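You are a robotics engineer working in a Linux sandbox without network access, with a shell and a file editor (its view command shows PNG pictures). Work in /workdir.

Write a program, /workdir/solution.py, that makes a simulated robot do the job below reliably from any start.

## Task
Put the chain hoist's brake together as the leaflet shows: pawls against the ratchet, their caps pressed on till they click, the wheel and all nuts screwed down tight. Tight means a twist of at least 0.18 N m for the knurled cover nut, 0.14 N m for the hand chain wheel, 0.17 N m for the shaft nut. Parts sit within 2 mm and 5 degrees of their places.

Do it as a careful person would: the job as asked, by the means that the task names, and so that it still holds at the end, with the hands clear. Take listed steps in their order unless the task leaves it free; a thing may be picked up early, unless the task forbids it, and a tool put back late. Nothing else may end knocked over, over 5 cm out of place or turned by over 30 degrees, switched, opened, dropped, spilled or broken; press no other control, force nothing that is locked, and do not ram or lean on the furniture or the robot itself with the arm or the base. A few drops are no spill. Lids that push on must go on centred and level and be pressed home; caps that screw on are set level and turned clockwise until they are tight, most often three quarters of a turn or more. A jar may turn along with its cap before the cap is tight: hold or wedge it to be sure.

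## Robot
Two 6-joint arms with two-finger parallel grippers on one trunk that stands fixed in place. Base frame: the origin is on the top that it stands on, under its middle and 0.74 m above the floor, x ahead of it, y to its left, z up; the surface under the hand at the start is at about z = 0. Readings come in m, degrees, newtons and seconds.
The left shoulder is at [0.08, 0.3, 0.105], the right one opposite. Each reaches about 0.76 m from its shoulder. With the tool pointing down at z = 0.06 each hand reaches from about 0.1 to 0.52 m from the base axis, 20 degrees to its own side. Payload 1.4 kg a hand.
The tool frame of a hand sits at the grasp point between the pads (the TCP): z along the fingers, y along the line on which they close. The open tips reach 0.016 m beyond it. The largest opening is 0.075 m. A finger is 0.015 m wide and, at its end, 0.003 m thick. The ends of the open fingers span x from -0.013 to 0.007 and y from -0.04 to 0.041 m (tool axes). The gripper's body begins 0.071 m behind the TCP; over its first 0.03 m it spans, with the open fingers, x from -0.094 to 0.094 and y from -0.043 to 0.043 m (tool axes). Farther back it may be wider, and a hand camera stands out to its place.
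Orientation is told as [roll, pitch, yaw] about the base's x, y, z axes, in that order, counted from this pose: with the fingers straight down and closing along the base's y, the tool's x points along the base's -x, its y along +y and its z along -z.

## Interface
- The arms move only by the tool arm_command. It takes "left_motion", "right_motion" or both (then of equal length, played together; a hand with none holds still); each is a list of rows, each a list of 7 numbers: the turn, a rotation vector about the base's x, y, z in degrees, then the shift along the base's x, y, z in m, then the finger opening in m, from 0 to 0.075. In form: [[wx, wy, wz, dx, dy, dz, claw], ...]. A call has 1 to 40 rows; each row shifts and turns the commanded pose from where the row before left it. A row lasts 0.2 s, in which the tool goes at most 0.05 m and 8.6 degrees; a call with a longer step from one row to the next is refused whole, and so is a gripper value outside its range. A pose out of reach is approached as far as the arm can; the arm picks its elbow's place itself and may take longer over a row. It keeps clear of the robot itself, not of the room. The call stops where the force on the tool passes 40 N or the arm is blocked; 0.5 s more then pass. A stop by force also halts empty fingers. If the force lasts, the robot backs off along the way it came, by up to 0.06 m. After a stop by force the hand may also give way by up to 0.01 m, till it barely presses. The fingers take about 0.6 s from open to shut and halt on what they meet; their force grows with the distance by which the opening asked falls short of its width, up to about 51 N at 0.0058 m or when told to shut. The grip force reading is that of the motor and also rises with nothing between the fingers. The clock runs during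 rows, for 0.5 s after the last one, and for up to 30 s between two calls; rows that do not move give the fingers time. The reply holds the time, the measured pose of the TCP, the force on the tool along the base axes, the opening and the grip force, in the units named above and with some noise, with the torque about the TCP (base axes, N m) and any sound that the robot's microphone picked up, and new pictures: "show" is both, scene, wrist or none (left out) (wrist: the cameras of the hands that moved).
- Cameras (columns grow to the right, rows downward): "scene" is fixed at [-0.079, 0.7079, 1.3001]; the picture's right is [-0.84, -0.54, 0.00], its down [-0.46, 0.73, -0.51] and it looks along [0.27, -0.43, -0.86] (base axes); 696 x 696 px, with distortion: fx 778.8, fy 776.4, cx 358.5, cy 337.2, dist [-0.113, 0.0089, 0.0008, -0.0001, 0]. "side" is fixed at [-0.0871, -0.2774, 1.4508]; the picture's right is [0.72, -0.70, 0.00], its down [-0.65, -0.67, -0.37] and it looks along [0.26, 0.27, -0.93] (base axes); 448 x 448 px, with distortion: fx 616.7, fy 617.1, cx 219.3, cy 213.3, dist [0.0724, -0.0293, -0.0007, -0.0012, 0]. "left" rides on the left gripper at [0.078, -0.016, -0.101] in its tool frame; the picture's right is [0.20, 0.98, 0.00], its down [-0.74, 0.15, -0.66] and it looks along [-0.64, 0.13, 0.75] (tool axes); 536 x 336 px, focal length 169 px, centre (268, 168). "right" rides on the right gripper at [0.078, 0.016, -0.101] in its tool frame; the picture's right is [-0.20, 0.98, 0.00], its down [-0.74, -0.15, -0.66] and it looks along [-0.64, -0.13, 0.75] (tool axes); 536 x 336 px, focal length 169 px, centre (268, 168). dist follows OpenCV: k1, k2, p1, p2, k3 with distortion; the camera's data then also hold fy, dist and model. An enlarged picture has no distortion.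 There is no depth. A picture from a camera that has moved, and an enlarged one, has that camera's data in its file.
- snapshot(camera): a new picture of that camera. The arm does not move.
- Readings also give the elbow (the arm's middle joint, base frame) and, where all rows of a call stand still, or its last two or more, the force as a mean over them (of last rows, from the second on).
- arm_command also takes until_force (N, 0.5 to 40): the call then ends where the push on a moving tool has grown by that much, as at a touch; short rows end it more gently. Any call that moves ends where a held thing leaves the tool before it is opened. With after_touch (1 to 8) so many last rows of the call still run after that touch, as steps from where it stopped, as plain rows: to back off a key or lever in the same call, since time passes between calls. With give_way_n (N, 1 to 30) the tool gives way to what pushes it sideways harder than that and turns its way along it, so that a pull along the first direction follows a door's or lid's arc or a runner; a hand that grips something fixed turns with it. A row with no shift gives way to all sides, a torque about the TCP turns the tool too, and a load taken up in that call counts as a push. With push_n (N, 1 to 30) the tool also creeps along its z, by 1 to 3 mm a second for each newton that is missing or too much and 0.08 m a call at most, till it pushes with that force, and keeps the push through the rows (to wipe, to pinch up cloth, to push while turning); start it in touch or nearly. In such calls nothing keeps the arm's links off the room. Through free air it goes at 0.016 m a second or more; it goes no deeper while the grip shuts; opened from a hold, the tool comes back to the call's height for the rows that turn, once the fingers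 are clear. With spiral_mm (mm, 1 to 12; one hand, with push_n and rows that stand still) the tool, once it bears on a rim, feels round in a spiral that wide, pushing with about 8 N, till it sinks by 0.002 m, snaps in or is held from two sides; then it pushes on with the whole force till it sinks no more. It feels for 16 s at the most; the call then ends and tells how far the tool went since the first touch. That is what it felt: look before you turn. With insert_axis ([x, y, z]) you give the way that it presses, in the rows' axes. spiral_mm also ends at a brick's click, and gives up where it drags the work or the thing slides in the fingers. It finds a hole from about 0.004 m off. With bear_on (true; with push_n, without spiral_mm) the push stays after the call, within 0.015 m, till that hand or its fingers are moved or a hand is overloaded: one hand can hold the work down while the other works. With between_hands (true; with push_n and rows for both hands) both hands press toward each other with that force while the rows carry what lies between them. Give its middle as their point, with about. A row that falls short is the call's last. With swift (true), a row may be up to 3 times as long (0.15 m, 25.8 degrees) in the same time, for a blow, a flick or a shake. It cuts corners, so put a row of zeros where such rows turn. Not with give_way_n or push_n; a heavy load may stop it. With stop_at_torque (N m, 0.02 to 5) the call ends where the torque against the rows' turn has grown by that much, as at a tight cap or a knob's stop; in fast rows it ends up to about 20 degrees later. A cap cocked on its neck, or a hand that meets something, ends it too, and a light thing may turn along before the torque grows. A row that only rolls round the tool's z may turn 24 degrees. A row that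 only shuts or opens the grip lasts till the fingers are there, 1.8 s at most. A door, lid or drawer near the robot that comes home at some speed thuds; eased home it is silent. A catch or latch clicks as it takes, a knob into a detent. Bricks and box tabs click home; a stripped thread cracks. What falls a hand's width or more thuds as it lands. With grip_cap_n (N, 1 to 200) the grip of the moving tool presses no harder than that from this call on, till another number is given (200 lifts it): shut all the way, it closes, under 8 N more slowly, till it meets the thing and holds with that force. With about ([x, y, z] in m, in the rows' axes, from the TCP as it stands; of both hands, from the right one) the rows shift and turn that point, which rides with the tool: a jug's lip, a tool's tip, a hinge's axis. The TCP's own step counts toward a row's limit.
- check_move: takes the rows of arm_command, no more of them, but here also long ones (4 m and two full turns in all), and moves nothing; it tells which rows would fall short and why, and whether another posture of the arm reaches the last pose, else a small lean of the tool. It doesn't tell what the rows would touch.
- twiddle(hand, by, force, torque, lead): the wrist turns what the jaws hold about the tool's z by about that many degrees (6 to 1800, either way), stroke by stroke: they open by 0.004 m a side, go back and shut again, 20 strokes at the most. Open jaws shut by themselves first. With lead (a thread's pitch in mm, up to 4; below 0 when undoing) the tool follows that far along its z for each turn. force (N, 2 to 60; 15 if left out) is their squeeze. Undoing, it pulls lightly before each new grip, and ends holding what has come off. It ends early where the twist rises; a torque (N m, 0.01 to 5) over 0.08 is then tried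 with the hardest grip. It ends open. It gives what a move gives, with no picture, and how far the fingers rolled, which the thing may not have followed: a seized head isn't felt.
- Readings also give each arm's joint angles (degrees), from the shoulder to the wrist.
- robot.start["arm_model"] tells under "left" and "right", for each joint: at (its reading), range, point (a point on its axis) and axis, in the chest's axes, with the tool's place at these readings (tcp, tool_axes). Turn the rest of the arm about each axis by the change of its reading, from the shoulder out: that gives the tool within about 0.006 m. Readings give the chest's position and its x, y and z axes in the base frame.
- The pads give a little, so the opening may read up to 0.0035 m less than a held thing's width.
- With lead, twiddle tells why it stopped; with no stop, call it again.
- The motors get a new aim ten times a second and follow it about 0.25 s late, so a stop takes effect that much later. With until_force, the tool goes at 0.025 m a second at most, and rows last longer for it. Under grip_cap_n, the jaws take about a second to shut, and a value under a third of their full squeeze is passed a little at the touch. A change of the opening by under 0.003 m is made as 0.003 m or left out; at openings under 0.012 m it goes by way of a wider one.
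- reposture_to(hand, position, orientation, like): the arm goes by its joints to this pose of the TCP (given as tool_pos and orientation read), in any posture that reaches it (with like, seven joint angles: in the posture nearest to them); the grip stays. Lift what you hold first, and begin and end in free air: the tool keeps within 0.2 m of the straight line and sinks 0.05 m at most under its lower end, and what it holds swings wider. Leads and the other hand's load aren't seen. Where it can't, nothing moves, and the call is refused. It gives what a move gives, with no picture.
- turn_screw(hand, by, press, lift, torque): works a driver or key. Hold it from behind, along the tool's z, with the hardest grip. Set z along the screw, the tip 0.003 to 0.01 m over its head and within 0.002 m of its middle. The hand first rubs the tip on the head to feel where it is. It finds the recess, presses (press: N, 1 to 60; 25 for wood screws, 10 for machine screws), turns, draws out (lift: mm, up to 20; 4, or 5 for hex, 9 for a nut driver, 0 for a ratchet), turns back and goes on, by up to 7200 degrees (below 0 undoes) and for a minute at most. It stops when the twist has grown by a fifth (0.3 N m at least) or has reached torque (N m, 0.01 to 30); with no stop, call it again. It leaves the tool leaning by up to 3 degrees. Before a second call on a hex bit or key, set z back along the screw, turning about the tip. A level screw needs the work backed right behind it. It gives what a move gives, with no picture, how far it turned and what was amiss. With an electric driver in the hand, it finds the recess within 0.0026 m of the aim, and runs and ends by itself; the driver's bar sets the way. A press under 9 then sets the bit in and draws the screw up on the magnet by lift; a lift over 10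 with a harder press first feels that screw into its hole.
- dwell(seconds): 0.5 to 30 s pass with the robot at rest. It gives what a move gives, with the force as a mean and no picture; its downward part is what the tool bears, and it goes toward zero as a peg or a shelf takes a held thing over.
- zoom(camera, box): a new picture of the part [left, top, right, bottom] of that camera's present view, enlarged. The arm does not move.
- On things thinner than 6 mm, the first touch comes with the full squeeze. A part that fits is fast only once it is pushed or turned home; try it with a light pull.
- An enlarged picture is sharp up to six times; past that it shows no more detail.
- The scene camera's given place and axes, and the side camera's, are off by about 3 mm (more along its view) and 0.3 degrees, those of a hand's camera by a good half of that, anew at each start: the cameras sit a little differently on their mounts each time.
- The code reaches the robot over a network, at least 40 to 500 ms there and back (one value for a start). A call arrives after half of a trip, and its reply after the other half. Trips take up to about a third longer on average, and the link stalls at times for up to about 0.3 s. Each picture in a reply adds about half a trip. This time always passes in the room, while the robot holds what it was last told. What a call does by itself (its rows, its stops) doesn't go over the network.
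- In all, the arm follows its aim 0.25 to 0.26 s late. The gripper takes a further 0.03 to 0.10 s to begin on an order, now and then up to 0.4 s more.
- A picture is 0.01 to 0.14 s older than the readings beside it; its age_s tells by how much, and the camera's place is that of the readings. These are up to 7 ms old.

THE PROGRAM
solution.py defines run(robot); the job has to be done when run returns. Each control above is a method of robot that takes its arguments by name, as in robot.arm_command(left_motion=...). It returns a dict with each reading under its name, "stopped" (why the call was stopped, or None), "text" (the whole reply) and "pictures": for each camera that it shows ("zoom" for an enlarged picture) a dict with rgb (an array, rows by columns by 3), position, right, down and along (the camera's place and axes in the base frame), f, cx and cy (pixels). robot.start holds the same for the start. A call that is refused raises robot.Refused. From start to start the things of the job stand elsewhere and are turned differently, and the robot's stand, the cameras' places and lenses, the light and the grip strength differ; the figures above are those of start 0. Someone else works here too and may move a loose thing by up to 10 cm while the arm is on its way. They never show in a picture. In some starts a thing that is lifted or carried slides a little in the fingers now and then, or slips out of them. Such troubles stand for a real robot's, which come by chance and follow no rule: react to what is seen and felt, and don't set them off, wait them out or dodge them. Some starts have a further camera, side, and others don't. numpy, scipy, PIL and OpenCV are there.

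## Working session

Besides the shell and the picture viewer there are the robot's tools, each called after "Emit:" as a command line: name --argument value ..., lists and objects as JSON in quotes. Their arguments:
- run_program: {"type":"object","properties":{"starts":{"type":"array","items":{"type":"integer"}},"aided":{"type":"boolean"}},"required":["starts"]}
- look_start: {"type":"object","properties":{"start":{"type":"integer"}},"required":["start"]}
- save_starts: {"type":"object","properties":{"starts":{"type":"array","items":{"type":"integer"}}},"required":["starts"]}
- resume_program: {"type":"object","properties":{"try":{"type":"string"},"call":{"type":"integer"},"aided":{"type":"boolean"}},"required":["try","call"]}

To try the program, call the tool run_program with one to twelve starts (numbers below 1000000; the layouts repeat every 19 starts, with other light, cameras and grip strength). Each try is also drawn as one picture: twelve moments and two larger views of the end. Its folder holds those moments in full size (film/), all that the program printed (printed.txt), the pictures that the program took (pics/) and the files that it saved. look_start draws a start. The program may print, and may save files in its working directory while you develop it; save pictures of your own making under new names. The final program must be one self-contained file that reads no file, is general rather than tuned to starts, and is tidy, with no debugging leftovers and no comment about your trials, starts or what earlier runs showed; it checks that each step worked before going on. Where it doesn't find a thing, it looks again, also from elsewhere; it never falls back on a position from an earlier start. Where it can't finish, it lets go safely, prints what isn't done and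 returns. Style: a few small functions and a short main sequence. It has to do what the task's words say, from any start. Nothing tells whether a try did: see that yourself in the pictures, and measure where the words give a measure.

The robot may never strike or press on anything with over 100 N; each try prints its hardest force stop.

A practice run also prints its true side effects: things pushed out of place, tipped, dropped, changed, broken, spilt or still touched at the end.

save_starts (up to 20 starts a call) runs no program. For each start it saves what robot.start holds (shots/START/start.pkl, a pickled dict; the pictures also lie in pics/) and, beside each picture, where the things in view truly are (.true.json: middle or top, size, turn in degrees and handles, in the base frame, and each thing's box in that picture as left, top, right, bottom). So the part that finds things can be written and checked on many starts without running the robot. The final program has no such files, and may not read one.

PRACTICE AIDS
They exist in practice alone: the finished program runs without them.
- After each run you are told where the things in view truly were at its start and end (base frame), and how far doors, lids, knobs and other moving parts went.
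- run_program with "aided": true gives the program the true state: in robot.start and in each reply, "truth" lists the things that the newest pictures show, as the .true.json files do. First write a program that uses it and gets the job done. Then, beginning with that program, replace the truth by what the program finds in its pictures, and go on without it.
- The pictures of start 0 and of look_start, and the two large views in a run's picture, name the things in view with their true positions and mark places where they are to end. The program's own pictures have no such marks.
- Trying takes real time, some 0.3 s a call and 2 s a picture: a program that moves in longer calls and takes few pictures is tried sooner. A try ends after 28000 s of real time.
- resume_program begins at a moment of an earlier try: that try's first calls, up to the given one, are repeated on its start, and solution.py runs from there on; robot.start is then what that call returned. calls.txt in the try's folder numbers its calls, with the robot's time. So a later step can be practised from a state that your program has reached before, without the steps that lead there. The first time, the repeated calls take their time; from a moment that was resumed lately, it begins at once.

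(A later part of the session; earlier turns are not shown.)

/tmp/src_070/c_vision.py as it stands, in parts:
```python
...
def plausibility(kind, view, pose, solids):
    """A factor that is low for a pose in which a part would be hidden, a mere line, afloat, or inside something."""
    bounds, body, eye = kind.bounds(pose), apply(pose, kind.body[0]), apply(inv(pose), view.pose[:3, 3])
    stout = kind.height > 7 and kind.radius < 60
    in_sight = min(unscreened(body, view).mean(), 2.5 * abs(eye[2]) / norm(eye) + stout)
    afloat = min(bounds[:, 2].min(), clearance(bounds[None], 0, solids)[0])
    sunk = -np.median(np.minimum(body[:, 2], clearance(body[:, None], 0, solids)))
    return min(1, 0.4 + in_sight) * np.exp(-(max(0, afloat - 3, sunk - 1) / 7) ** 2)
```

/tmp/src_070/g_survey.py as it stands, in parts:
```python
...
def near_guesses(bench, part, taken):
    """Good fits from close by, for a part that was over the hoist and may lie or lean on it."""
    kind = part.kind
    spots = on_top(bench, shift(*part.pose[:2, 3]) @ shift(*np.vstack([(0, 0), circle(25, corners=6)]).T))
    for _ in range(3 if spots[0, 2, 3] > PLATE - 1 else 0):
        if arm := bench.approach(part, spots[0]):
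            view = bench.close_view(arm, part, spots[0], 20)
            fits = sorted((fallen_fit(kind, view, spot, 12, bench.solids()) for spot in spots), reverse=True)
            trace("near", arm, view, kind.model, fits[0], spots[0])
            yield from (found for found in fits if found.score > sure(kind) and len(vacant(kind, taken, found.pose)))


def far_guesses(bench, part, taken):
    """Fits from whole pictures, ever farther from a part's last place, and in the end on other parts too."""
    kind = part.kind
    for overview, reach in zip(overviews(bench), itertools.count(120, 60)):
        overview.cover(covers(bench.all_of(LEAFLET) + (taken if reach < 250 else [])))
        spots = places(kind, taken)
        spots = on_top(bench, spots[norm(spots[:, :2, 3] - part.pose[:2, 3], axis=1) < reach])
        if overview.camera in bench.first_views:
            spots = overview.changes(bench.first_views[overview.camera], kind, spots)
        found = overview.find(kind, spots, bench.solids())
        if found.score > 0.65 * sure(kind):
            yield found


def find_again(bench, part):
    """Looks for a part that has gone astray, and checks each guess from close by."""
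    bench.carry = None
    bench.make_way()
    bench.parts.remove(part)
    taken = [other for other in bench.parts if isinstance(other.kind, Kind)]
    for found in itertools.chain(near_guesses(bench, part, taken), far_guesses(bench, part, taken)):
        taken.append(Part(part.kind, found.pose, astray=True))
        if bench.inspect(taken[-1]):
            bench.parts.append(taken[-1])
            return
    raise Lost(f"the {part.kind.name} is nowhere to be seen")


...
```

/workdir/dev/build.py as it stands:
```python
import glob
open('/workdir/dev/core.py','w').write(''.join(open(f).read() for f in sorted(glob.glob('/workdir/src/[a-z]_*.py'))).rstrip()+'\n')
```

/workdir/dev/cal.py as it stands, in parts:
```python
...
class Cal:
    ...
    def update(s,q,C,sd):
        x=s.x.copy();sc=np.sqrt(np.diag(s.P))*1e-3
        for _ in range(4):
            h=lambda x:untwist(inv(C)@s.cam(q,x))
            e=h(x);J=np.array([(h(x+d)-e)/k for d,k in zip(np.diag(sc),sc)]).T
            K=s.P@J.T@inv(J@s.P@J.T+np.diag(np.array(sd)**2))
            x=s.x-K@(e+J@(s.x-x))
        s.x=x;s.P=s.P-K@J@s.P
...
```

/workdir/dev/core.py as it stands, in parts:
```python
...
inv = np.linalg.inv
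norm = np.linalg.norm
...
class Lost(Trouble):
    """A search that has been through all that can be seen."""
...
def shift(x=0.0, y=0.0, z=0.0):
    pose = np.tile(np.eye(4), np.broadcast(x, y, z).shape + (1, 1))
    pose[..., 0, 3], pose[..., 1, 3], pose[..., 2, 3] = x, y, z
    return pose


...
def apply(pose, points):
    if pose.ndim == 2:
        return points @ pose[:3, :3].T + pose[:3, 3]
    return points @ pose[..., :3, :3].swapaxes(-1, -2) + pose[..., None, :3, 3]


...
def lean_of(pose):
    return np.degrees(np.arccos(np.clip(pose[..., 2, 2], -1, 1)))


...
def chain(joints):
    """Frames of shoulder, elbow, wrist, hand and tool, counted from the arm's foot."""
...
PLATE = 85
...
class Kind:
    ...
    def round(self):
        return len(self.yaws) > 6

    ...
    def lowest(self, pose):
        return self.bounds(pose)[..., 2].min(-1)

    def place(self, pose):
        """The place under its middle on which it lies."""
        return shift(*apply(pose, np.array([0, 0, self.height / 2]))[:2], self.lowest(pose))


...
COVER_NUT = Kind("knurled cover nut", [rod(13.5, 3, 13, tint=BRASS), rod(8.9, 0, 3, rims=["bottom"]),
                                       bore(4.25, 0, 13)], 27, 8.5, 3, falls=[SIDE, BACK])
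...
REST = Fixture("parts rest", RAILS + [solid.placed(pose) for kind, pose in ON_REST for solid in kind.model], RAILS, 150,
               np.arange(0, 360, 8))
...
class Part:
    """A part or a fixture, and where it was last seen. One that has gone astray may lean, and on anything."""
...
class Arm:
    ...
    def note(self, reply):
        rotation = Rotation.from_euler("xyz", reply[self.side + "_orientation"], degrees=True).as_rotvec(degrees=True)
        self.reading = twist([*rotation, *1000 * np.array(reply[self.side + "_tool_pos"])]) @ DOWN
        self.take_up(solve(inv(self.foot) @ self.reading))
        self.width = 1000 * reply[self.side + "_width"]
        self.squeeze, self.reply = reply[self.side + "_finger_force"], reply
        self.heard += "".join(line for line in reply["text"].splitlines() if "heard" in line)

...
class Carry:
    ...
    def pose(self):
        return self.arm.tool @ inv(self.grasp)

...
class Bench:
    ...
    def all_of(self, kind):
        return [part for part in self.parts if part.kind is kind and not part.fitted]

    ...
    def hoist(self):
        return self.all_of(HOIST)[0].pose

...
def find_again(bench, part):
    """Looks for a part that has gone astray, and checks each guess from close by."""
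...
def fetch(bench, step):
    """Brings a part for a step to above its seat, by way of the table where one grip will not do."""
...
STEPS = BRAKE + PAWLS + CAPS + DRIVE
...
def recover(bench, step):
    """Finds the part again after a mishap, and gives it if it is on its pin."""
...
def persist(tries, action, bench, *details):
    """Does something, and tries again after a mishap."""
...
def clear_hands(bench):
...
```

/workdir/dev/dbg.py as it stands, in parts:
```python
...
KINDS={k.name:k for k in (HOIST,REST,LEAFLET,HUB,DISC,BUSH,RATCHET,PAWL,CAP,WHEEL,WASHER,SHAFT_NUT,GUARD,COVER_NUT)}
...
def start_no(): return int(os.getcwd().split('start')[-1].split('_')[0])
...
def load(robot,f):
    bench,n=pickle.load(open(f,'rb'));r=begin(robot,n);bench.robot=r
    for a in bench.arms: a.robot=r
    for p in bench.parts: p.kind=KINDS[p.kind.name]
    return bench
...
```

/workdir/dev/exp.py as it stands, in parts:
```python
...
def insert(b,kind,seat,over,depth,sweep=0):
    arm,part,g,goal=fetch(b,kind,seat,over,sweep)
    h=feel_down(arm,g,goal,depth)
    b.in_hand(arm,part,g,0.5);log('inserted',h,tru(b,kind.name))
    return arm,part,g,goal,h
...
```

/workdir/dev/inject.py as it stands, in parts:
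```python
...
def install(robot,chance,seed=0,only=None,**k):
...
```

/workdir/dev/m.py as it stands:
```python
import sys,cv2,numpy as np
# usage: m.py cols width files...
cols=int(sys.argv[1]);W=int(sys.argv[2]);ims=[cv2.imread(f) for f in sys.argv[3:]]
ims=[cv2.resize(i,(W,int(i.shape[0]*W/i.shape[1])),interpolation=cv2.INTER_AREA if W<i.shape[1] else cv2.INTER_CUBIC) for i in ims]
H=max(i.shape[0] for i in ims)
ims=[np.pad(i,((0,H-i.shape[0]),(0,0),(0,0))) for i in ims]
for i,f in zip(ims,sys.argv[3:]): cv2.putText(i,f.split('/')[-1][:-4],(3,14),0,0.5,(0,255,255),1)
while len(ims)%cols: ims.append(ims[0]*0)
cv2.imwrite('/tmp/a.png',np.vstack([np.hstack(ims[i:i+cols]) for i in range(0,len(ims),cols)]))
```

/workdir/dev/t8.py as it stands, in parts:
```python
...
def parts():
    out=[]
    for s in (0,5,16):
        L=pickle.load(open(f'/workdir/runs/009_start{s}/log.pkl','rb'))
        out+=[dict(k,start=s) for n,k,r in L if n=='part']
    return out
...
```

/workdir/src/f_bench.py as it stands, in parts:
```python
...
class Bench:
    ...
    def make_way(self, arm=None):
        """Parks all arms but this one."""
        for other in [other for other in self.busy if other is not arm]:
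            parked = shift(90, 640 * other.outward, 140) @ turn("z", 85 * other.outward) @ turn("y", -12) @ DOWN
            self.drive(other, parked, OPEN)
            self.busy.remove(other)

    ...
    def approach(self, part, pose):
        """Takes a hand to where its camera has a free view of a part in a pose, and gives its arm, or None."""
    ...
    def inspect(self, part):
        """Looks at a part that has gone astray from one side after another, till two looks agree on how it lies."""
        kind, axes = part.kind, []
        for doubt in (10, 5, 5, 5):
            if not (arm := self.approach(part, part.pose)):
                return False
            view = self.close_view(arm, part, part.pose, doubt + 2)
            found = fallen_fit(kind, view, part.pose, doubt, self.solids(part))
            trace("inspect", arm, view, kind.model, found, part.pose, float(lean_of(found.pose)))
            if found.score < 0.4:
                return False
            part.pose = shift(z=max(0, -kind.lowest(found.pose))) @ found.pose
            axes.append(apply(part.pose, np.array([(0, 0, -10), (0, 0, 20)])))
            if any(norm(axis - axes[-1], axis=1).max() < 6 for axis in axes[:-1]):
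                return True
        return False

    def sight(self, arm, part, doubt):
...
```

```bash
cd /workdir; python3 - <<'E'
import sys
sys.path.insert(0,'/workdir/dev'); from sub import sub
sub('f_bench.py','''        """Looks at a part that has gone astray from one side after another, till two looks agree on how it lies."""
        kind, axes = part.kind, []
        for doubt in (10, 5, 5, 5):
            if not (arm := self.approach(part, part.pose)):
                return False
''','''        """Looks at a part that has gone astray from one side after another, till two looks agree on how it lies.
        Gives the best score of the looks, or 0."""
        kind, axes, score = part.kind, [], 0
        for doubt in (10, 5, 5, 5):
            if not (arm := self.approach(part, part.pose)):
                break
''','''            if found.score < 0.4:
                return False
            part.pose = shift(z=max(0, -kind.lowest(found.pose))) @ found.pose
''','''            if found.score < 0.4:
                break
            part.pose, score = shift(z=max(0, -kind.lowest(found.pose))) @ found.pose, max(score, found.score)
''','''for axis in axes[:-1]):
                return True
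        return False
''','''for axis in axes[:-1]):
                return score
        return 0
''')
sub('g_survey.py','''    """Good fits from close by, for a part that was over the hoist and may lie or lean on it."""
''','''    """Good fits from close by a part's last place. If that is over the hoist, it may lie or lean anywhere on it."""
''','''    for _ in range(3 if spots[0, 2, 3] > PLATE - 1 else 0):
''','''    looks, spots = (3, spots) if spots[0, 2, 3] > PLATE - 1 else (1, spots[:1])
    for _ in range(looks):
''','''    """Looks for a part that has gone astray, and checks each guess from close by."""
''','''    """Looks for a part that has gone astray, and checks each guess from close by, till one is beyond doubt."""
''','''    taken = [other for other in bench.parts if isinstance(other.kind, Kind)]
    for found in itertools.chain(near_guesses(bench, part, taken), far_guesses(bench, part, taken)):
        taken.append(Part(part.kind, found.pose, astray=True))
        if bench.inspect(taken[-1]):
            bench.parts.append(taken[-1])
            return
    raise Lost(f"the {part.kind.name} is nowhere to be seen")
''','''    taken, scores = [other for other in bench.parts if isinstance(other.kind, Kind)], {}
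    for found in itertools.chain(near_guesses(bench, part, taken), far_guesses(bench, part, taken)):
        taken.append(guess := Part(part.kind, found.pose, astray=True))
        scores[guess] = bench.inspect(guess)
        if scores[guess] > (0.66 if part.kind.width < 30 else 0.52):
            break
        bench.make_way()
    if not any(scores.values()):
        raise Lost(f"the {part.kind.name} is nowhere to be seen")
    bench.parts.append(max(scores, key=scores.get))
''','''    """Fits from whole pictures, ever farther from a part's last place, and in the end on other parts too."""
    kind = part.kind
''','''    """Fits from whole pictures, ever farther from a part's last place, and in the end on other parts too."""
    kind = part.kind
    bench.make_way()
''','''    bench.carry = None
    bench.make_way()
    bench.parts.remove(part)
''','''    bench.carry = None
    bench.make_way()
    bench.parts.remove(part)
''')
E
python3 dev/build.py; grep -n "def near_guesses" -A48 src/g_survey.py
```

```text
84:def near_guesses(bench, part, taken):
85-    """Good fits from close by a part's last place. If that is over the hoist, it may lie or lean anywhere on it."""
86-    kind = part.kind
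87-    spots = on_top(bench, shift(*part.pose[:2, 3]) @ shift(*np.vstack([(0, 0), circle(25, corners=6)]).T))
88-    looks, spots = (3, spots) if spots[0, 2, 3] > PLATE - 1 else (1, spots[:1])
89-    for _ in range(looks):
90-        if arm := bench.approach(part, spots[0]):
91-            view = bench.close_view(arm, part, spots[0], 20)
92-            fits = sorted((fallen_fit(kind, view, spot, 12, bench.solids()) for spot in spots), reverse=True)
93-            trace("near", arm, view, kind.model, fits[0], spots[0])
94-            yield from (found for found in fits if found.score > sure(kind) and len(vacant(kind, taken, found.pose)))
95-
96-
97-def far_guesses(bench, part, taken):
98-    """Fits from whole pictures, ever farther from a part's last place, and in the end on other parts too."""
99-    kind = part.kind
100-    bench.make_way()
101-    for overview, reach in zip(overviews(bench), itertools.count(120, 60)):
102-        overview.cover(covers(bench.all_of(LEAFLET) + (taken if reach < 250 else [])))
103-        spots = places(kind, taken)
104-        spots = on_top(bench, spots[norm(spots[:, :2, 3] - part.pose[:2, 3], axis=1) < reach])
105-        if overview.camera in bench.first_views:
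106-            spots = overview.changes(bench.first_views[overview.camera], kind, spots)
107-        found = overview.find(kind, spots, bench.solids())
108-        if found.score > 0.65 * sure(kind):
109-            yield found
110-
111-
112-def find_again(bench, part):
113-    """Looks for a part that has gone astray, and checks each guess from close by, till one is beyond doubt."""
114-    bench.carry = None
115-    bench.make_way()
116-    bench.parts.remove(part)
117-    taken, scores = [other for other in bench.parts if isinstance(other.kind, Kind)], {}
118-    for found in itertools.chain(near_guesses(bench, part, taken), far_guesses(bench, part, taken)):
119-        taken.append(guess := Part(part.kind, found.pose, astray=True))
120-        scores[guess] = bench.inspect(guess)
121-        if scores[guess] > (0.66 if part.kind.width < 30 else 0.52):
122-            break
123-        bench.make_way()
124-    if not any(scores.values()):
125-        raise Lost(f"the {part.kind.name} is nowhere to be seen")
126-    bench.parts.append(max(scores, key=scores.get))
127-
128-
129-def survey(bench):
130-    """Finds the fixtures, gauges both arms against the hoist, and finds the loose parts."""
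131-    bench.parts = []
132-    for arm in bench.arms:
```

```bash
cd /workdir; for s in 395 398 390; do grep -h CHECKPOINT runs/050_start$s/moves.txt | tr '\n' ';'; echo; done; cat > solution.py <<'E'
import sys; sys.path.insert(0,'/workdir/dev')
import dbg, core, pickle
from dbg import *
def run(robot):
    s=start_no()
    b=dbg.load(robot,f'/workdir/runs/050_start{s}/ck_13.pkl')
    for a in b.arms:
        a.note(robot.start);a.command=a.reading;a.opening=a.width
        if not hasattr(a,'caution'): a.caution=0
    b.busy=list(b.arms);b.first_views={}
    step=core.STEPS[14];b.step=step
    true=b.all_of(COVER_NUT)[0].pose.copy()
    for wrong in (b.hoist@shift(-75,-10),b.all_of(REST)[0].pose@shift(0,30)):
        part=b.all_of(COVER_NUT)[0];part.pose=shift(*wrong[:2,3]);t=dbg.SPY.t
        core.find_again(b,part)
        print('wrong',wrong[:2,3],'error',b.all_of(COVER_NUT)[0].pose[:3,3]-true[:3,3],'took',dbg.SPY.t-t)
    core.fetch(b,step);t=dbg.SPY.t
    core.recover(b,step);print('set aside and found',b.all_of(COVER_NUT)[0].pose[:3,3],'took',dbg.SPY.t-t)
    core.persist(4,core.fit_part,b,step)
    core.clear_hands(b)
E
```

```text
CHECKPOINT SURVEYED 73;CHECKPOINT 0 111;CHECKPOINT 1 158;CHECKPOINT 2 197;CHECKPOINT 3 241;CHECKPOINT 4 284;CHECKPOINT 5 363;CHECKPOINT 6 402;CHECKPOINT 7 438;CHECKPOINT 8 477;CHECKPOINT 5 480;CHECKPOINT 6 483;CHECKPOINT 9 573;CHECKPOINT 10 612;CHECKPOINT 11 724;CHECKPOINT 12 769;CHECKPOINT 13 905;CHECKPOINT 14 1042;
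CHECKPOINT SURVEYED 38;CHECKPOINT 0 102;CHECKPOINT 1 147;CHECKPOINT 2 187;CHECKPOINT 3 226;CHECKPOINT 4 262;CHECKPOINT 5 296;CHECKPOINT 6 371;CHECKPOINT 7 407;CHECKPOINT 8 451;CHECKPOINT 5 457;CHECKPOINT 6 460;CHECKPOINT 9 555;CHECKPOINT 10 591;CHECKPOINT 11 701;CHECKPOINT 12 733;CHECKPOINT 13 849;CHECKPOINT 14 962;
CHECKPOINT SURVEYED 46;CHECKPOINT 0 96;CHECKPOINT 1 141;CHECKPOINT 2 184;CHECKPOINT 3 226;CHECKPOINT 4 268;CHECKPOINT 5 301;CHECKPOINT 6 349;CHECKPOINT 7 383;CHECKPOINT 8 419;CHECKPOINT 5 422;CHECKPOINT 6 425;CHECKPOINT 9 514;CHECKPOINT 10 543;CHECKPOINT 11 676;CHECKPOINT 12 761;CHECKPOINT 13 877;CHECKPOINT 14 994;
```

Emit:
resume_program --try "050_start395" --call 905

```text
start 395: the program crashed; ended at 2599 s after 206 calls; force stops 0; side effects: none; picture: runs/071_start395/film.png
truly, at the start (base frame, m): brake hub middle [0.37, 0.443, 0.03], turned -90.0 degrees; friction disc middle [0.46, 0.447, 0.023], turned -90.0 degrees; friction disc middle [0.461, 0.361, 0.023], turned -90.0 degrees; bronze bush middle [0.371, 0.363, 0.024], turned -90.0 degrees; ratchet ring middle [0.462, 0.272, 0.024], turned -90.0 degrees; check washer middle [0.372, 0.288, 0.023], turned -90.0 degrees; pawl middle [0.196, -0.021, 0.004], turned -85.0 degrees; pawl middle [0.198, -0.106, 0.004], turned -114.0 degrees; wheel guard middle [0.392, -0.348, 0.009], turned -108.0 degrees; pawl cap middle [0.194, -0.216, 0.006], turned -161.0 degrees; knurled cover nut middle [0.234, -0.261, 0.007], turned 177.0 degrees; pawl cap middle [0.228, -0.166, 0.006], turned -66.0 degrees; knurled cover nut middle [0.276, -0.336, 0.007], turned 109.0 degrees; hand chain wheel middle [0.416, -0.148, 0.02], turned 177.0 degrees; shaft nut middle [0.149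, 0.097, 0.006], turned -28.0 degrees; brake parts rest middle [0.416, 0.358, 0.011], turned -90.0 degrees
truly, at the end (base frame, m): brake hub middle [0.36, 0.05, 0.094], turned -161.0 degrees; friction disc middle [0.361, 0.051, 0.093], turned 177.0 degrees; friction disc middle [0.36, 0.051, 0.102], turned -179.0 degrees; bronze bush middle [0.361, 0.051, 0.097], turned 177.0 degrees; ratchet ring middle [0.361, 0.051, 0.097], turned -103.0 degrees; check washer middle [0.36, 0.05, 0.146], turned -79.0 degrees; pawl middle [0.322, 0.043, 0.097], turned -89.0 degrees; pawl middle [0.398, 0.057, 0.097], turned 93.0 degrees; wheel guard middle [0.36, 0.051, 0.156], turned -90.0 degrees; pawl cap middle [0.313, 0.05, 0.107], turned -119.0 degrees; knurled cover nut middle [0.36, 0.12, 0.171], turned -81.0 degrees; pawl cap middle [0.407, 0.05, 0.107], turned -19.0 degrees; knurled cover nut middle [0.276, -0.336, 0.007], turned 109.0 degrees; hand chain wheel middle [0.36, 0.05, 0.123], turned -137.0 degrees; shaft nut middle [0.36, 0.05, 0.153], turned 133.0 degrees; brake parts rest middle [0.416, 0.358, 0.011], turned -90.0 degrees
wrong [277.12  45.16] error [ -3.46 -11.99   1.77] took 1958.2
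wrong [439.59 362.13] error [182.39 606.41  41.89] took 598.6000000000001
Traceback (most recent call last):
  File "solution.py", line 17, in run
    core.fetch(b,step);t=dbg.SPY.t
    ~~~~~~~~~~^^^^^^^^
  File "/workdir/dev/core.py", line 1745, in fetch
    take(bench, carry)
    ~~~~^^^^^^^^^^^^^^
  File "/workdir/dev/core.py", line 1653, in take
    grip(bench, carry)
    ~~~~^^^^^^^^^^^^^^
  File "/workdir/dev/core.py", line 1643, in grip
    locate(1.5)
    ~~~~~~^^^^^
  File "/workdir/dev/core.py", line 1633, in locate
    bench.sight(arm, part, doubt)
    ~~~~~~~~~~~^^^^^^^^^^^^^^^^^^
  File "/workdir/dev/core.py", line 1429, in sight
    raise Trouble(f"the {part.kind.name} is not where it was")
core.Trouble: the knurled cover nut is not where it was
```

```bash
cd /workdir/runs/071_start395; grep -v "found" dev.txt | awk '{print $1,$2,$3,$4,$5,$(NF-3),$(NF-2),$(NF-1),$NF}' | cut -c1-100 | tail -120 | column -c 200; grep -c found dev.txt
```

```text
43bash: column: command not found
```

```bash
cd /workdir/runs/071_start395; python3 /workdir/dev/m.py 5 300 $(ls tr/*inspect.jpg | tail -15)
```

```text
(no output)
```

View /tmp/a.png

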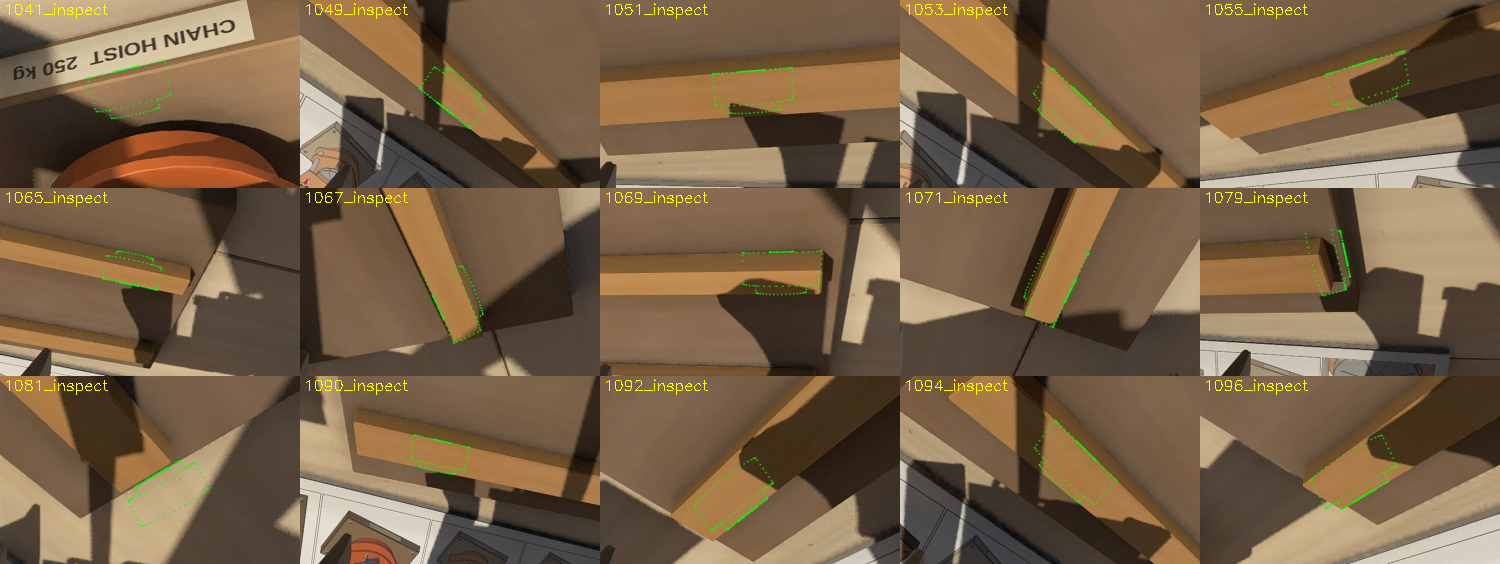

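```bash
cd /workdir/runs/071_start395; python3 - <<'E'
import re
for l in open('dev.txt'):
    w=l.split()
    if w[2] in('inspect','near','found'):
        m=re.findall(r'\[([^\]]*)\]',l)
        sc=w[4] if w[2]!='found' else w[3]
        print(w[0],w[2][:4],sc,[round(float(x)) for x in m[1].split()],w[-1] if w[2]!='near' else '',end=' | ' if w[2]!='found' else '\n')
E
```

```text
909 near 0.39 [269, 46, 32]  | 913 foun 0.55 [286, 142, 37] left
915 insp 0.49 [268, 159, 31] 80.88 | 918 insp 0.53 [262, 150, 30] 90.16 | 921 insp 0.49 [266, 139, 31] 138.25 | 924 insp 0.58 [264, 135, 33] 138.95 | 928 foun 0.54 [339, 147, 37] left
930 insp 0.5 [346, 159, 35] 120.63 | 932 insp 0.5 [340, 158, 29] 62.33 | 934 insp 0.51 [346, 159, 30] 54.54 | 936 insp 0.5 [337, 154, 30] 64.64 | 940 foun 0.52 [354, 257, 23] right
941 foun 0.49 [399, -45, 37] right
942 foun 0.48 [338, 232, 2] right
943 foun 0.51 [273, -19, 35] right
944 foun 0.54 [426, -46, 13] right
946 insp 0.48 [453, -40, 19] 128.78 | 948 insp 0.35 [425, -49, 13] 89.79 | 952 foun 0.32 [498, 89, 14] right
953 foun 0.32 [510, 101, 1] right
954 foun 0.3 [495, 65, 10] right
955 foun 0.3 [508, 77, 15] right
956 foun 0.53 [409, -17, 28] right
958 insp 0.78 [434, 5, 30] 101.72 | 961 insp 0.74 [416, 5, 24] 81.28 | 963 insp 0.45 [413, 10, 25] 79.48 | 966 insp 0.42 [412, -6, 25] 90.02 | 970 foun 0.59 [267, -327, 7] left
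973 insp 0.85 [260, -335, 2] 0.68 | 975 insp 0.85 [260, -335, 2] 0.56 | 978 near 0.49 [451, 357, 30]  | 982 foun 0.64 [447, 257, 37] left
984 insp 0.53 [439, 229, 33] 73.25 | 986 insp 0.26 [443, 239, 34] 135.41 | 990 foun 0.55 [445, 257, 40] left
992 insp 0.67 [447, 259, 37] 139.93 | 994 insp 0.5 [448, 266, 30] 141.78 | 996 insp 0.5 [443, 269, 44] 132.52 | 998 insp 0.51 [447, 271, 40] 117.08 | 1002 foun 0.57 [457, 453, 27] right
1005 insp 0.57 [453, 458, 29] 141.53 | 1007 insp 0.66 [442, 451, 24] 90.33 | 1009 insp 0.54 [435, 454, 29] 48.59 | 1011 insp 0.51 [453, 456, 29] 116.02 | 1015 foun 0.4 [432, 141, -7] right
1016 foun 0.33 [415, 108, 47] right
1017 foun 0.33 [504, 94, 5] right
1018 foun 0.33 [490, 227, 12] right
1019 foun 0.35 [509, 80, 22] right
1022 insp 0.23 [430, 155, -1] 89.2 | 1026 foun 0.39 [364, 67, 161] left
1027 foun 0.52 [440, 65, 13] left
1028 foun 0.52 [287, 70, 37] left
1029 foun 0.4 [362, 19, 162] left
1030 foun 0.39 [363, 38, 162] left
1032 insp 0.44 [279, 63, 24] 126.61 | 1035 insp 0.5 [276, 64, 32] 146.58 | 1038 insp 0.42 [274, 61, 25] 46.72 | 1041 insp 0.48 [285, 54, 29] 129.89 | 1045 foun 0.5 [624, -9, 14] left
1046 foun 0.52 [505, 65, 84] left
1047 foun 0.56 [444, 325, 24] left
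1049 insp 0.57 [436, 319, 32] 44.65 | 1051 insp 0.53 [446, 320, 39] 128.7 | 1053 insp 0.65 [443, 328, 41] 129.52 | 1055 insp 0.6 [447, 332, 35] 134.74 | 1059 foun 0.5 [444, 308, 23] left
1060 foun 0.49 [457, 388, 26] left
1061 foun 0.5 [441, 411, 25] left
1062 foun 0.51 [440, 367, 26] left
1063 foun 0.55 [360, 461, 34] left
1065 insp 0.52 [357, 452, 15] 36.37 | 1067 insp 0.55 [355, 457, 21] 68.61 | 1069 insp 0.46 [368, 466, 22] 138.03 | 1071 insp 0.57 [369, 465, 17] 75.49 | 1075 foun 0.53 [361, 251, 30] right
1076 foun 0.59 [473, 490, 18] right
1079 insp 0.57 [453, 490, 11] 73.92 | 1081 insp 0.37 [453, 487, 13] 55.94 | 1085 foun 0.5 [362, 248, 19] right
1086 foun 0.52 [452, 424, 38] right
1087 foun 0.55 [439, 294, 32] right
1090 insp 0.58 [453, 288, 31] 138.41 | 1092 insp 0.52 [455, 280, 36] 123.2 | 1094 insp 0.6 [446, 281, 38] 128.11 | 1096 insp 0.59 [446, 283, 42] 131.84 | 1100 foun 0.23 [493, -209, 11] right
1101 foun 0.27 [431, -271, 15] right
1102 foun 0.29 [477, -224, 11] right
1103 foun 0.23 [517, -157, 22] right
```

```bash
cd /workdir; cat > /tmp/eye.py <<'E'
import sys; sys.path.insert(0,'/workdir/dev')
from dbg import *
import glob
rows=[]
for f in sorted(glob.glob('/workdir/runs/071*/tr/*inspect.pkl')+glob.glob('/workdir/runs/04[1-9]*/tr/*inspect.pkl')+glob.glob('/workdir/runs/050*/tr/*inspect.pkl')):
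    try: what,(p,pose,scr),model,found,guess,*_=pickle.load(open(f,'rb'))
    except Exception as e: continue
    top=max(s.top for s in model);rad=round(max(norm(s.corners,axis=1).max() for s in model),1)
    name=[k.name for k in KINDS.values() if isinstance(k,Kind) and abs(k.radius-rad)<0.2 and abs(k.height-top)<0.3]
    e=apply(inv(found.pose@shift(z=top/2)),pose[:3,3]);l=lean_of(found.pose)
    if found.score>0.4 and 10<l<170: rows.append((name[0] if name else '?',f.split('/')[3][:12],round(found.score,2),round(l),round(abs(e[2])/norm(e),2)))
import itertools
for k,g in itertools.groupby(sorted(rows,key=lambda r:r[:2]),key=lambda r:r[:2]): print(*k,' '.join(f'{s}/{l}°/{e}' for _,_,s,l,e in g))
E
OMP_NUM_THREADS=1 python3 /tmp/eye.py
```

```text
bronze bush 041_start12 0.77/22°/0.74 0.72/23°/0.36
check washer 044_start197 0.59/32°/0.01
check washer 045_start197 0.52/46°/0.03
check washer 047_start197 0.42/40°/0.01 0.86/42°/0.59
friction disc 041_start14 0.79/14°/0.51 0.79/14°/0.42 0.7/15°/0.76 0.7/15°/0.8
friction disc 041_start6 0.72/15°/0.75 0.79/15°/0.73
knurled cover nut 041_start4 0.78/90°/0.78 0.87/90°/0.2
knurled cover nut 041_start6 0.81/90°/0.13 0.83/90°/0.74
knurled cover nut 071_start395 0.49/81°/0.04 0.53/90°/0.04 0.49/138°/0.04 0.58/139°/0.04 0.5/121°/0.04 0.5/62°/0.03 0.51/55°/0.04 0.5/65°/0.03 0.48/129°/0.03 0.78/102°/0.03 0.74/81°/0.03 0.45/79°/0.04 0.42/90°/0.39 0.53/73°/0.05 0.67/140°/0.05 0.5/142°/0.05 0.5/133°/0.05 0.51/117°/0.04 0.57/142°/0.04 0.66/90°/0.04 0.54/49°/0.04 0.51/116°/0.04 0.44/127°/0.03 0.5/147°/0.04 0.42/47°/0.02 0.48/130°/0.04 0.57/45°/0.05 0.53/129°/0.04 0.65/130°/0.04 0.6/135°/0.04 0.52/36°/0.04 0.55/69°/0.04 0.46/138°/0.05 0.57/75°/0.04 0.57/74°/0.05 0.58/138°/0.04 0.52/123°/0.05 0.6/128°/0.05 0.59/132°/0.05
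pawl 041_start10 0.75/91°/0.64 0.76/92°/0.03 0.72/91°/0.67 0.84/93°/0.02 0.8/91°/0.41 0.77/90°/0.57
pawl 041_start15 0.8/89°/0.39 0.82/89°/0.79 0.84/90°/0.66 0.78/90°/0.37 0.77/80°/0.03 0.82/89°/0.74 0.87/89°/0.63 0.79/89°/0.74 0.79/89°/0.59 0.75/85°/0.02 0.72/134°/0.03 0.74/84°/0.03 0.86/90°/0.8 0.5/76°/0.02 0.6/143°/0.03 0.5/58°/0.03 0.61/70°/0.02 0.69/86°/0.03 0.68/41°/0.02 0.65/42°/0.02 0.69/81°/0.02 0.61/47°/0.02 0.54/59°/0.02 0.61/132°/0.03 0.62/69°/0.02 0.53/127°/0.13 0.52/88°/0.03 0.5/86°/0.03 0.49/56°/0.13 0.6/124°/0.03 0.43/80°/0.02 0.64/79°/0.03 0.83/90°/0.8 0.81/90°/0.39 0.7/78°/0.03 0.77/89°/0.59 0.84/89°/0.76 0.85/90°/0.6 0.7/90°/0.15 0.8/90°/0.81 0.73/90°/0.12 0.82/89°/0.75 0.75/90°/0.2 0.61/69°/0.02 0.65/125°/0.03 0.79/89°/0.42 0.79/90°/0.46
pawl 041_start6 0.75/89°/0.34 0.82/90°/0.78 0.81/90°/0.75 0.77/90°/0.31 0.82/90°/0.66 0.75/90°/0.69
pawl 043_start145 0.64/84°/0.03 0.52/102°/0.03 0.57/83°/0.03 0.57/100°/0.02
pawl 044_start197 0.41/77°/0.02
pawl 050_start389 0.86/90°/0.65 0.78/90°/0.49 0.78/90°/0.55 0.86/89°/0.38 0.7/89°/0.07 0.75/90°/0.39 0.77/89°/0.47 0.85/90°/0.29 0.75/89°/0.14 0.73/89°/0.32 0.76/89°/0.62 0.82/90°/0.18
pawl cap 041_start10 0.65/89°/0.67 0.69/89°/0.7 0.73/90°/0.52 0.77/90°/0.61 0.8/90°/0.51 0.77/90°/0.57 0.87/90°/0.03 0.73/90°/0.62
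pawl cap 041_start12 0.7/81°/0.01 0.68/89°/0.47 0.84/90°/0.04 0.83/90°/0.28 0.84/89°/0.05
pawl cap 041_start14 0.74/87°/0.47 0.76/89°/0.49
pawl cap 041_start6 0.77/89°/0.51 0.73/89°/0.68 0.74/86°/0.35
shaft nut 041_start6 0.78/90°/0.21 0.84/90°/0.55 0.86/90°/0.67 0.91/90°/0.39
shaft nut 043_start151 0.51/90°/0.03 0.58/107°/0.03 0.6/71°/0.03 0.6/70°/0.04 0.54/82°/0.03 0.61/73°/0.03 0.47/99°/0.03 0.42/99°/0.03 0.42/106°/0.03 0.44/85°/0.03 0.5/125°/0.03 0.56/101°/0.03 0.57/98°/0.03 0.51/106°/0.03 0.56/35°/0.06 0.5/33°/0.28 0.54/81°/0.04 0.56/55°/0.04 0.51/87°/0.03
```

```bash
cd /workdir; python3 - <<'E'
import sys
sys.path.insert(0,'/workdir/dev'); from sub import sub
sub('c_vision.py','2.5 * abs(eye[2]) / norm(eye) + stout)','2.5 * abs(eye[2]) / norm(eye) + 0.25 * stout)')
E
python3 dev/build.py; cat > solution.py <<'E'
import sys; sys.path.insert(0,'/workdir/dev')
import dbg, core, pickle
from dbg import *
def run(robot):
    s=start_no()
    b=dbg.load(robot,f'/workdir/runs/050_start{s}/ck_13.pkl')
    for a in b.arms:
        a.note(robot.start);a.command=a.reading;a.opening=a.width
        if not hasattr(a,'caution'): a.caution=0
    b.robot.start=dict(robot.start,pictures={})
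    for c in ('scene','side'):
        try: b.robot.start['pictures'].update(robot.snapshot(camera=c)['pictures'])
        except robot.Refused: pass
    b.busy=list(b.arms);b.first_views={}
    step=core.STEPS[14];b.step=step
    true=b.all_of(COVER_NUT)[0].pose.copy()
    for wrong in (b.hoist@shift(-75,-10),b.all_of(REST)[0].pose@shift(0,30)):
        part=b.all_of(COVER_NUT)[0];part.pose=shift(*wrong[:2,3]);t=dbg.SPY.t
        core.find_again(b,part)
        print('wrong',wrong[:2,3],'error',b.all_of(COVER_NUT)[0].pose[:3,3]-true[:3,3],'took',dbg.SPY.t-t)
    core.fetch(b,step);t=dbg.SPY.t
    core.recover(b,step);print('set aside and found',b.all_of(COVER_NUT)[0].pose[:3,3],'took',dbg.SPY.t-t)
    core.persist(4,core.fit_part,b,step)
    core.clear_hands(b)
E
cat > /tmp/lg.py <<'E'
import re,sys
for l in open(sys.argv[1]+'/dev.txt'):
    w=l.split()
    if w[2] in('inspect','near','found'):
        m=re.findall(r'\[([^\]]*)\]',l)
        sc=w[4] if w[2]!='found' else w[3]
        print(w[0],w[2][:4],sc,[round(float(x)) for x in m[1].split()],w[-1] if w[2]!='near' else '',end=' | ')
    elif w[2] in('TROUBLE','DONE','FETCH','RELAY','TURNOVER','PULL'): print('\n'+l.strip()[:110])
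E
```

```text
(no output)
```

Emit:
resume_program --try "050_start395" --call 905

```text
start 395: the program ran to its end; ended at 2897 s after 335 calls; force stops 0; side effects: none; picture: runs/072_start395/film.png
truly, at the start (base frame, m): brake hub middle [0.37, 0.443, 0.03], turned -90.0 degrees; friction disc middle [0.46, 0.447, 0.023], turned -90.0 degrees; friction disc middle [0.461, 0.361, 0.023], turned -90.0 degrees; bronze bush middle [0.371, 0.363, 0.024], turned -90.0 degrees; ratchet ring middle [0.462, 0.272, 0.024], turned -90.0 degrees; check washer middle [0.372, 0.288, 0.023], turned -90.0 degrees; pawl middle [0.196, -0.021, 0.004], turned -85.0 degrees; pawl middle [0.198, -0.106, 0.004], turned -114.0 degrees; wheel guard middle [0.392, -0.348, 0.009], turned -108.0 degrees; pawl cap middle [0.194, -0.216, 0.006], turned -161.0 degrees; knurled cover nut middle [0.234, -0.261, 0.007], turned 177.0 degrees; pawl cap middle [0.228, -0.166, 0.006], turned -66.0 degrees; knurled cover nut middle [0.276, -0.336, 0.007], turned 109.0 degrees; hand chain wheel middle [0.416, -0.148, 0.02], turned 177.0 degrees; shaft nut middle [0.149, 0.097, 0.006], turned -28.0 degrees; brake parts rest middle [0.416, 0.358, 0.011], turned -90.0 degrees
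truly, at the end (base frame, m): brake hub middle [0.36, 0.05, 0.094], turned -161.0 degrees; friction disc middle [0.361, 0.051, 0.093], turned 177.0 degrees; ratchet ring middle [0.361, 0.051, 0.097], turned -103.0 degrees; pawl middle [0.322, 0.043, 0.097], turned -89.0 degrees; wheel guard middle [0.36, 0.051, 0.156], turned -90.0 degrees; pawl cap middle [0.313, 0.05, 0.107], turned -119.0 degrees; knurled cover nut middle [0.36, 0.12, 0.171], turned -81.0 degrees; knurled cover nut middle [0.36, -0.02, 0.171], turned 160.0 degrees; hand chain wheel middle [0.36, 0.05, 0.123], turned -137.0 degrees; chalk flask middle [0.1, -0.98, 0.051], turned -90.0 degrees; pocket tape middle [0.1, -1.055, 0.015], turned -90.0 degrees; brake parts rest middle [0.416, 0.358, 0.011], turned -90.0 degrees; chalk reel middle [0.01, -1.05, 0.016], turned -90.0 degrees
wrong [277.12  45.16] error [ -1.93 -10.83   1.72] took 1831.0
wrong [439.59 362.13] error [ -2.85 -10.74   2.09] took 707.0999999999999
set aside and found [ 453.47 -246.23    1.28] took 44.0
```

```bash
cd /workdir; python3 /tmp/lg.py runs/072_start395
```

```text
909 near 0.31 [289, 52, 37]  | 912 foun 0.47 [323, 148, 26] scene | 914 insp 0.44 [333, 150, 25] 44.65 | 916 insp 0.44 [333, 150, 27] 53.02 | 919 foun 0.33 [410, 154, 15] side | 920 foun 0.28 [404, 178, 16] side | 921 foun 0.32 [303, 170, 2] side | 922 foun 0.31 [280, 163, 16] side | 923 foun 0.25 [371, 182, 13] side | 926 foun 0.39 [359, 250, 18] left | 927 foun 0.38 [286, -22, 38] left | 928 foun 0.41 [354, 268, 22] left | 929 foun 0.4 [287, 141, 37] left | 930 foun 0.36 [281, -48, 12] left | 932 insp 0.48 [356, 268, 18] 50.43 | 934 insp 0.55 [359, 265, 14] 38.94 | 936 insp 0.5 [355, 273, 18] 48.84 | 940 foun 0.34 [498, 44, 82] left | 941 foun 0.24 [482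, 39, 84] left | 942 foun 0.34 [400, 90, 132] left | 943 foun 0.33 [441, 48, 73] left | 944 foun 0.22 [570, -22, -8] left | 946 foun 0.81 [262, -319, 3] scene | 949 insp 0.87 [261, -335, 2] 0.31 | 951 insp 0.82 [262, -334, 2] 0.27 | 954 near 0.48 [440, 379, 19]  | 957 foun 0.3 [447, 471, 36] scene | 958 foun 0.3 [448, 266, 34] scene | 959 foun 0.3 [441, 300, 31] scene | 960 foun 0.29 [448, 456, 35] scene | 961 foun 0.29 [448, 400, 35] scene | 963 foun 0.39 [435, 485, 37] side | 964 foun 0.44 [342, 316, 20] side | 965 foun 0.44 [356, 331, 27] side | 966 foun 0.42 [345, 284, 19] side | 967 foun 0.43 [343, 299, 20] side | 969 insp 0.52 [358, 333, 13] 33.75 | 971 insp 0.53 [368, 333, 14] 73.51 | 973 insp 0.48 [368, 336, 21] 108.93 | 975 insp 0.41 [366, 337, 24] 125.53 | 979 foun 0.45 [447, 259, 38] left | 980 foun 0.42 [446, 301, 38] left | 981 foun 0.41 [447, 323, 21] left | 982 foun 0.42 [446, 283, 38] left | 983 foun 0.39 [428, 300, 18] left | 985 insp 0.45 [442, 290, 27] 49.83 | 987 insp 0.42 [453, 304, 31] 105.56 | 989 insp 0.42 [455, 303, 28] 139.34 | 991 insp 0.34 [456, 306, 25] 120.1 | 995 foun 0.38 [450, 261, 34] left | 996 foun 0.34 [395, 90, 143] left | 997 foun 0.38 [443, 419, 24] left | 998 foun 0.39 [358, 259, 17] left | 999 foun 0.36 [441, 401, 26] left | 1001 insp 0.49 [356, 266, 18] 50.25 | 1003 insp 0.52 [356, 272, 17] 44.91 | 1005 insp 0.37 [356, 258, 16] 63.22 | 1008 foun 0.45 [404, 46, 85] scene | 1009 foun 0.3 [447, 471, 36] scene | 1010 foun 0.46 [410, 37, 76] scene | 1011 foun 0.31 [441, 268, 28] scene | 1012 foun 0.49 [382, 80, 143] scene | 1014 insp 0.3 [366, 79, 141] 90.69 | 1017 foun 0.32 [438, 483, 17] side | 1018 foun 0.38 [442, 476, 34] side | 1019 foun 0.34 [291, 171, 3] side | 1020 foun 0.45 [354, 325, 28] side | 1021 foun 0.34 [308, 162, -2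] side | 1023 insp 0.43 [364, 322, 9] 33.52 | 1025 insp 0.5 [370, 326, 21] 86.98 | 1027 insp 0.54 [361, 324, 12] 35.12 | 1031 foun 0.38 [477, 484, 17] right | 1032 foun 0.38 [351, 248, 28] right | 1033 foun 0.41 [453, 439, 36] right | 1034 foun 0.35 [360, 445, 20] right | 1035 foun 0.43 [289, -21, 34] right | 1037 insp 0.57 [275, 0, 41] 137.58 | 1040 insp 0.5 [265, -5, 17] 48.08 | 1043 insp 0.51 [270, -9, 27] 128.83 | 1046 insp 0.42 [270, 1, 24] 136.63 | 1050 foun 0.2 [502, 90, 7] right | 1051 foun 0.21 [506, 73, 16] right | 1052 foun 0.24 [319, 8, 98] right | 1053 foun 0.24 [507, 244, 17] right | 1054 foun 0.4 [407, -20, 31] right | 1056 insp 0.55 [400, -36, 35] 90.14 | 1059 insp 0.45 [398, -31, 32] 80.68 | 1062 insp 0.51 [394, -35, 32] 81.82 | 1065 foun 0.38 [461, -41, 2] scene | 1066 foun 0.45 [404, 46, 85] scene | 1067 foun 0.3 [448, 470, 35] scene | 1068 foun 0.46 [410, 37, 76] scene | 1069 foun 0.36 [455, -27, 14] scene | 1071 insp 0.22 [416, 61, 100] 82.72 | 1074 foun 0.41 [434, 482, 38] side | 1075 foun 0.36 [292, 173, 4] side | 1076 foun 0.33 [401, 153, 14] side | 1077 foun 0.35 [301, 156, 25] side | 1078 foun 0.3 [419, 481, 26] side | 1080 insp 0.29 [448, 496, 34] 83.3 | 1084 foun 0.78 [269, -333, 3] left | 1087 insp 0.84 [261, -335, 2] 0.28 | 1089 insp 0.85 [261, -334, 2] 0.41 | 
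1090 2538.1 FETCH knurled cover nut right 5.4 tilt 40 sweep 120
1116 near 0.85 [455, -248, 1]  | 1118 insp 0.87 [454, -247, 1] 0.22 | 1120 insp 0.87 [453, -246, 1] 0.15 | 
1121 2614.9 FETCH knurled cover nut right 4.8 tilt 40 sweep 120

1237 2889.2 DONE knurled cover nut
```

```bash
cd /workdir; cat runs/041_start10/solution.py; cat /tmp/show.sh
```

```text
import sys; sys.path.insert(0,'/workdir/dev')
import dbg, core, inject
def run(robot):
    core.run(inject.install(robot,0.5,dbg.start_no()))
for r in "$@"; do echo $r; cat $r/dev.txt | grep -v -E ' (exact|gauge|sight|held) ' | grep -v -E 'creep .* [1-6][0-9]\.[0-9]* *\] \[' | cut -c1-130; done
```

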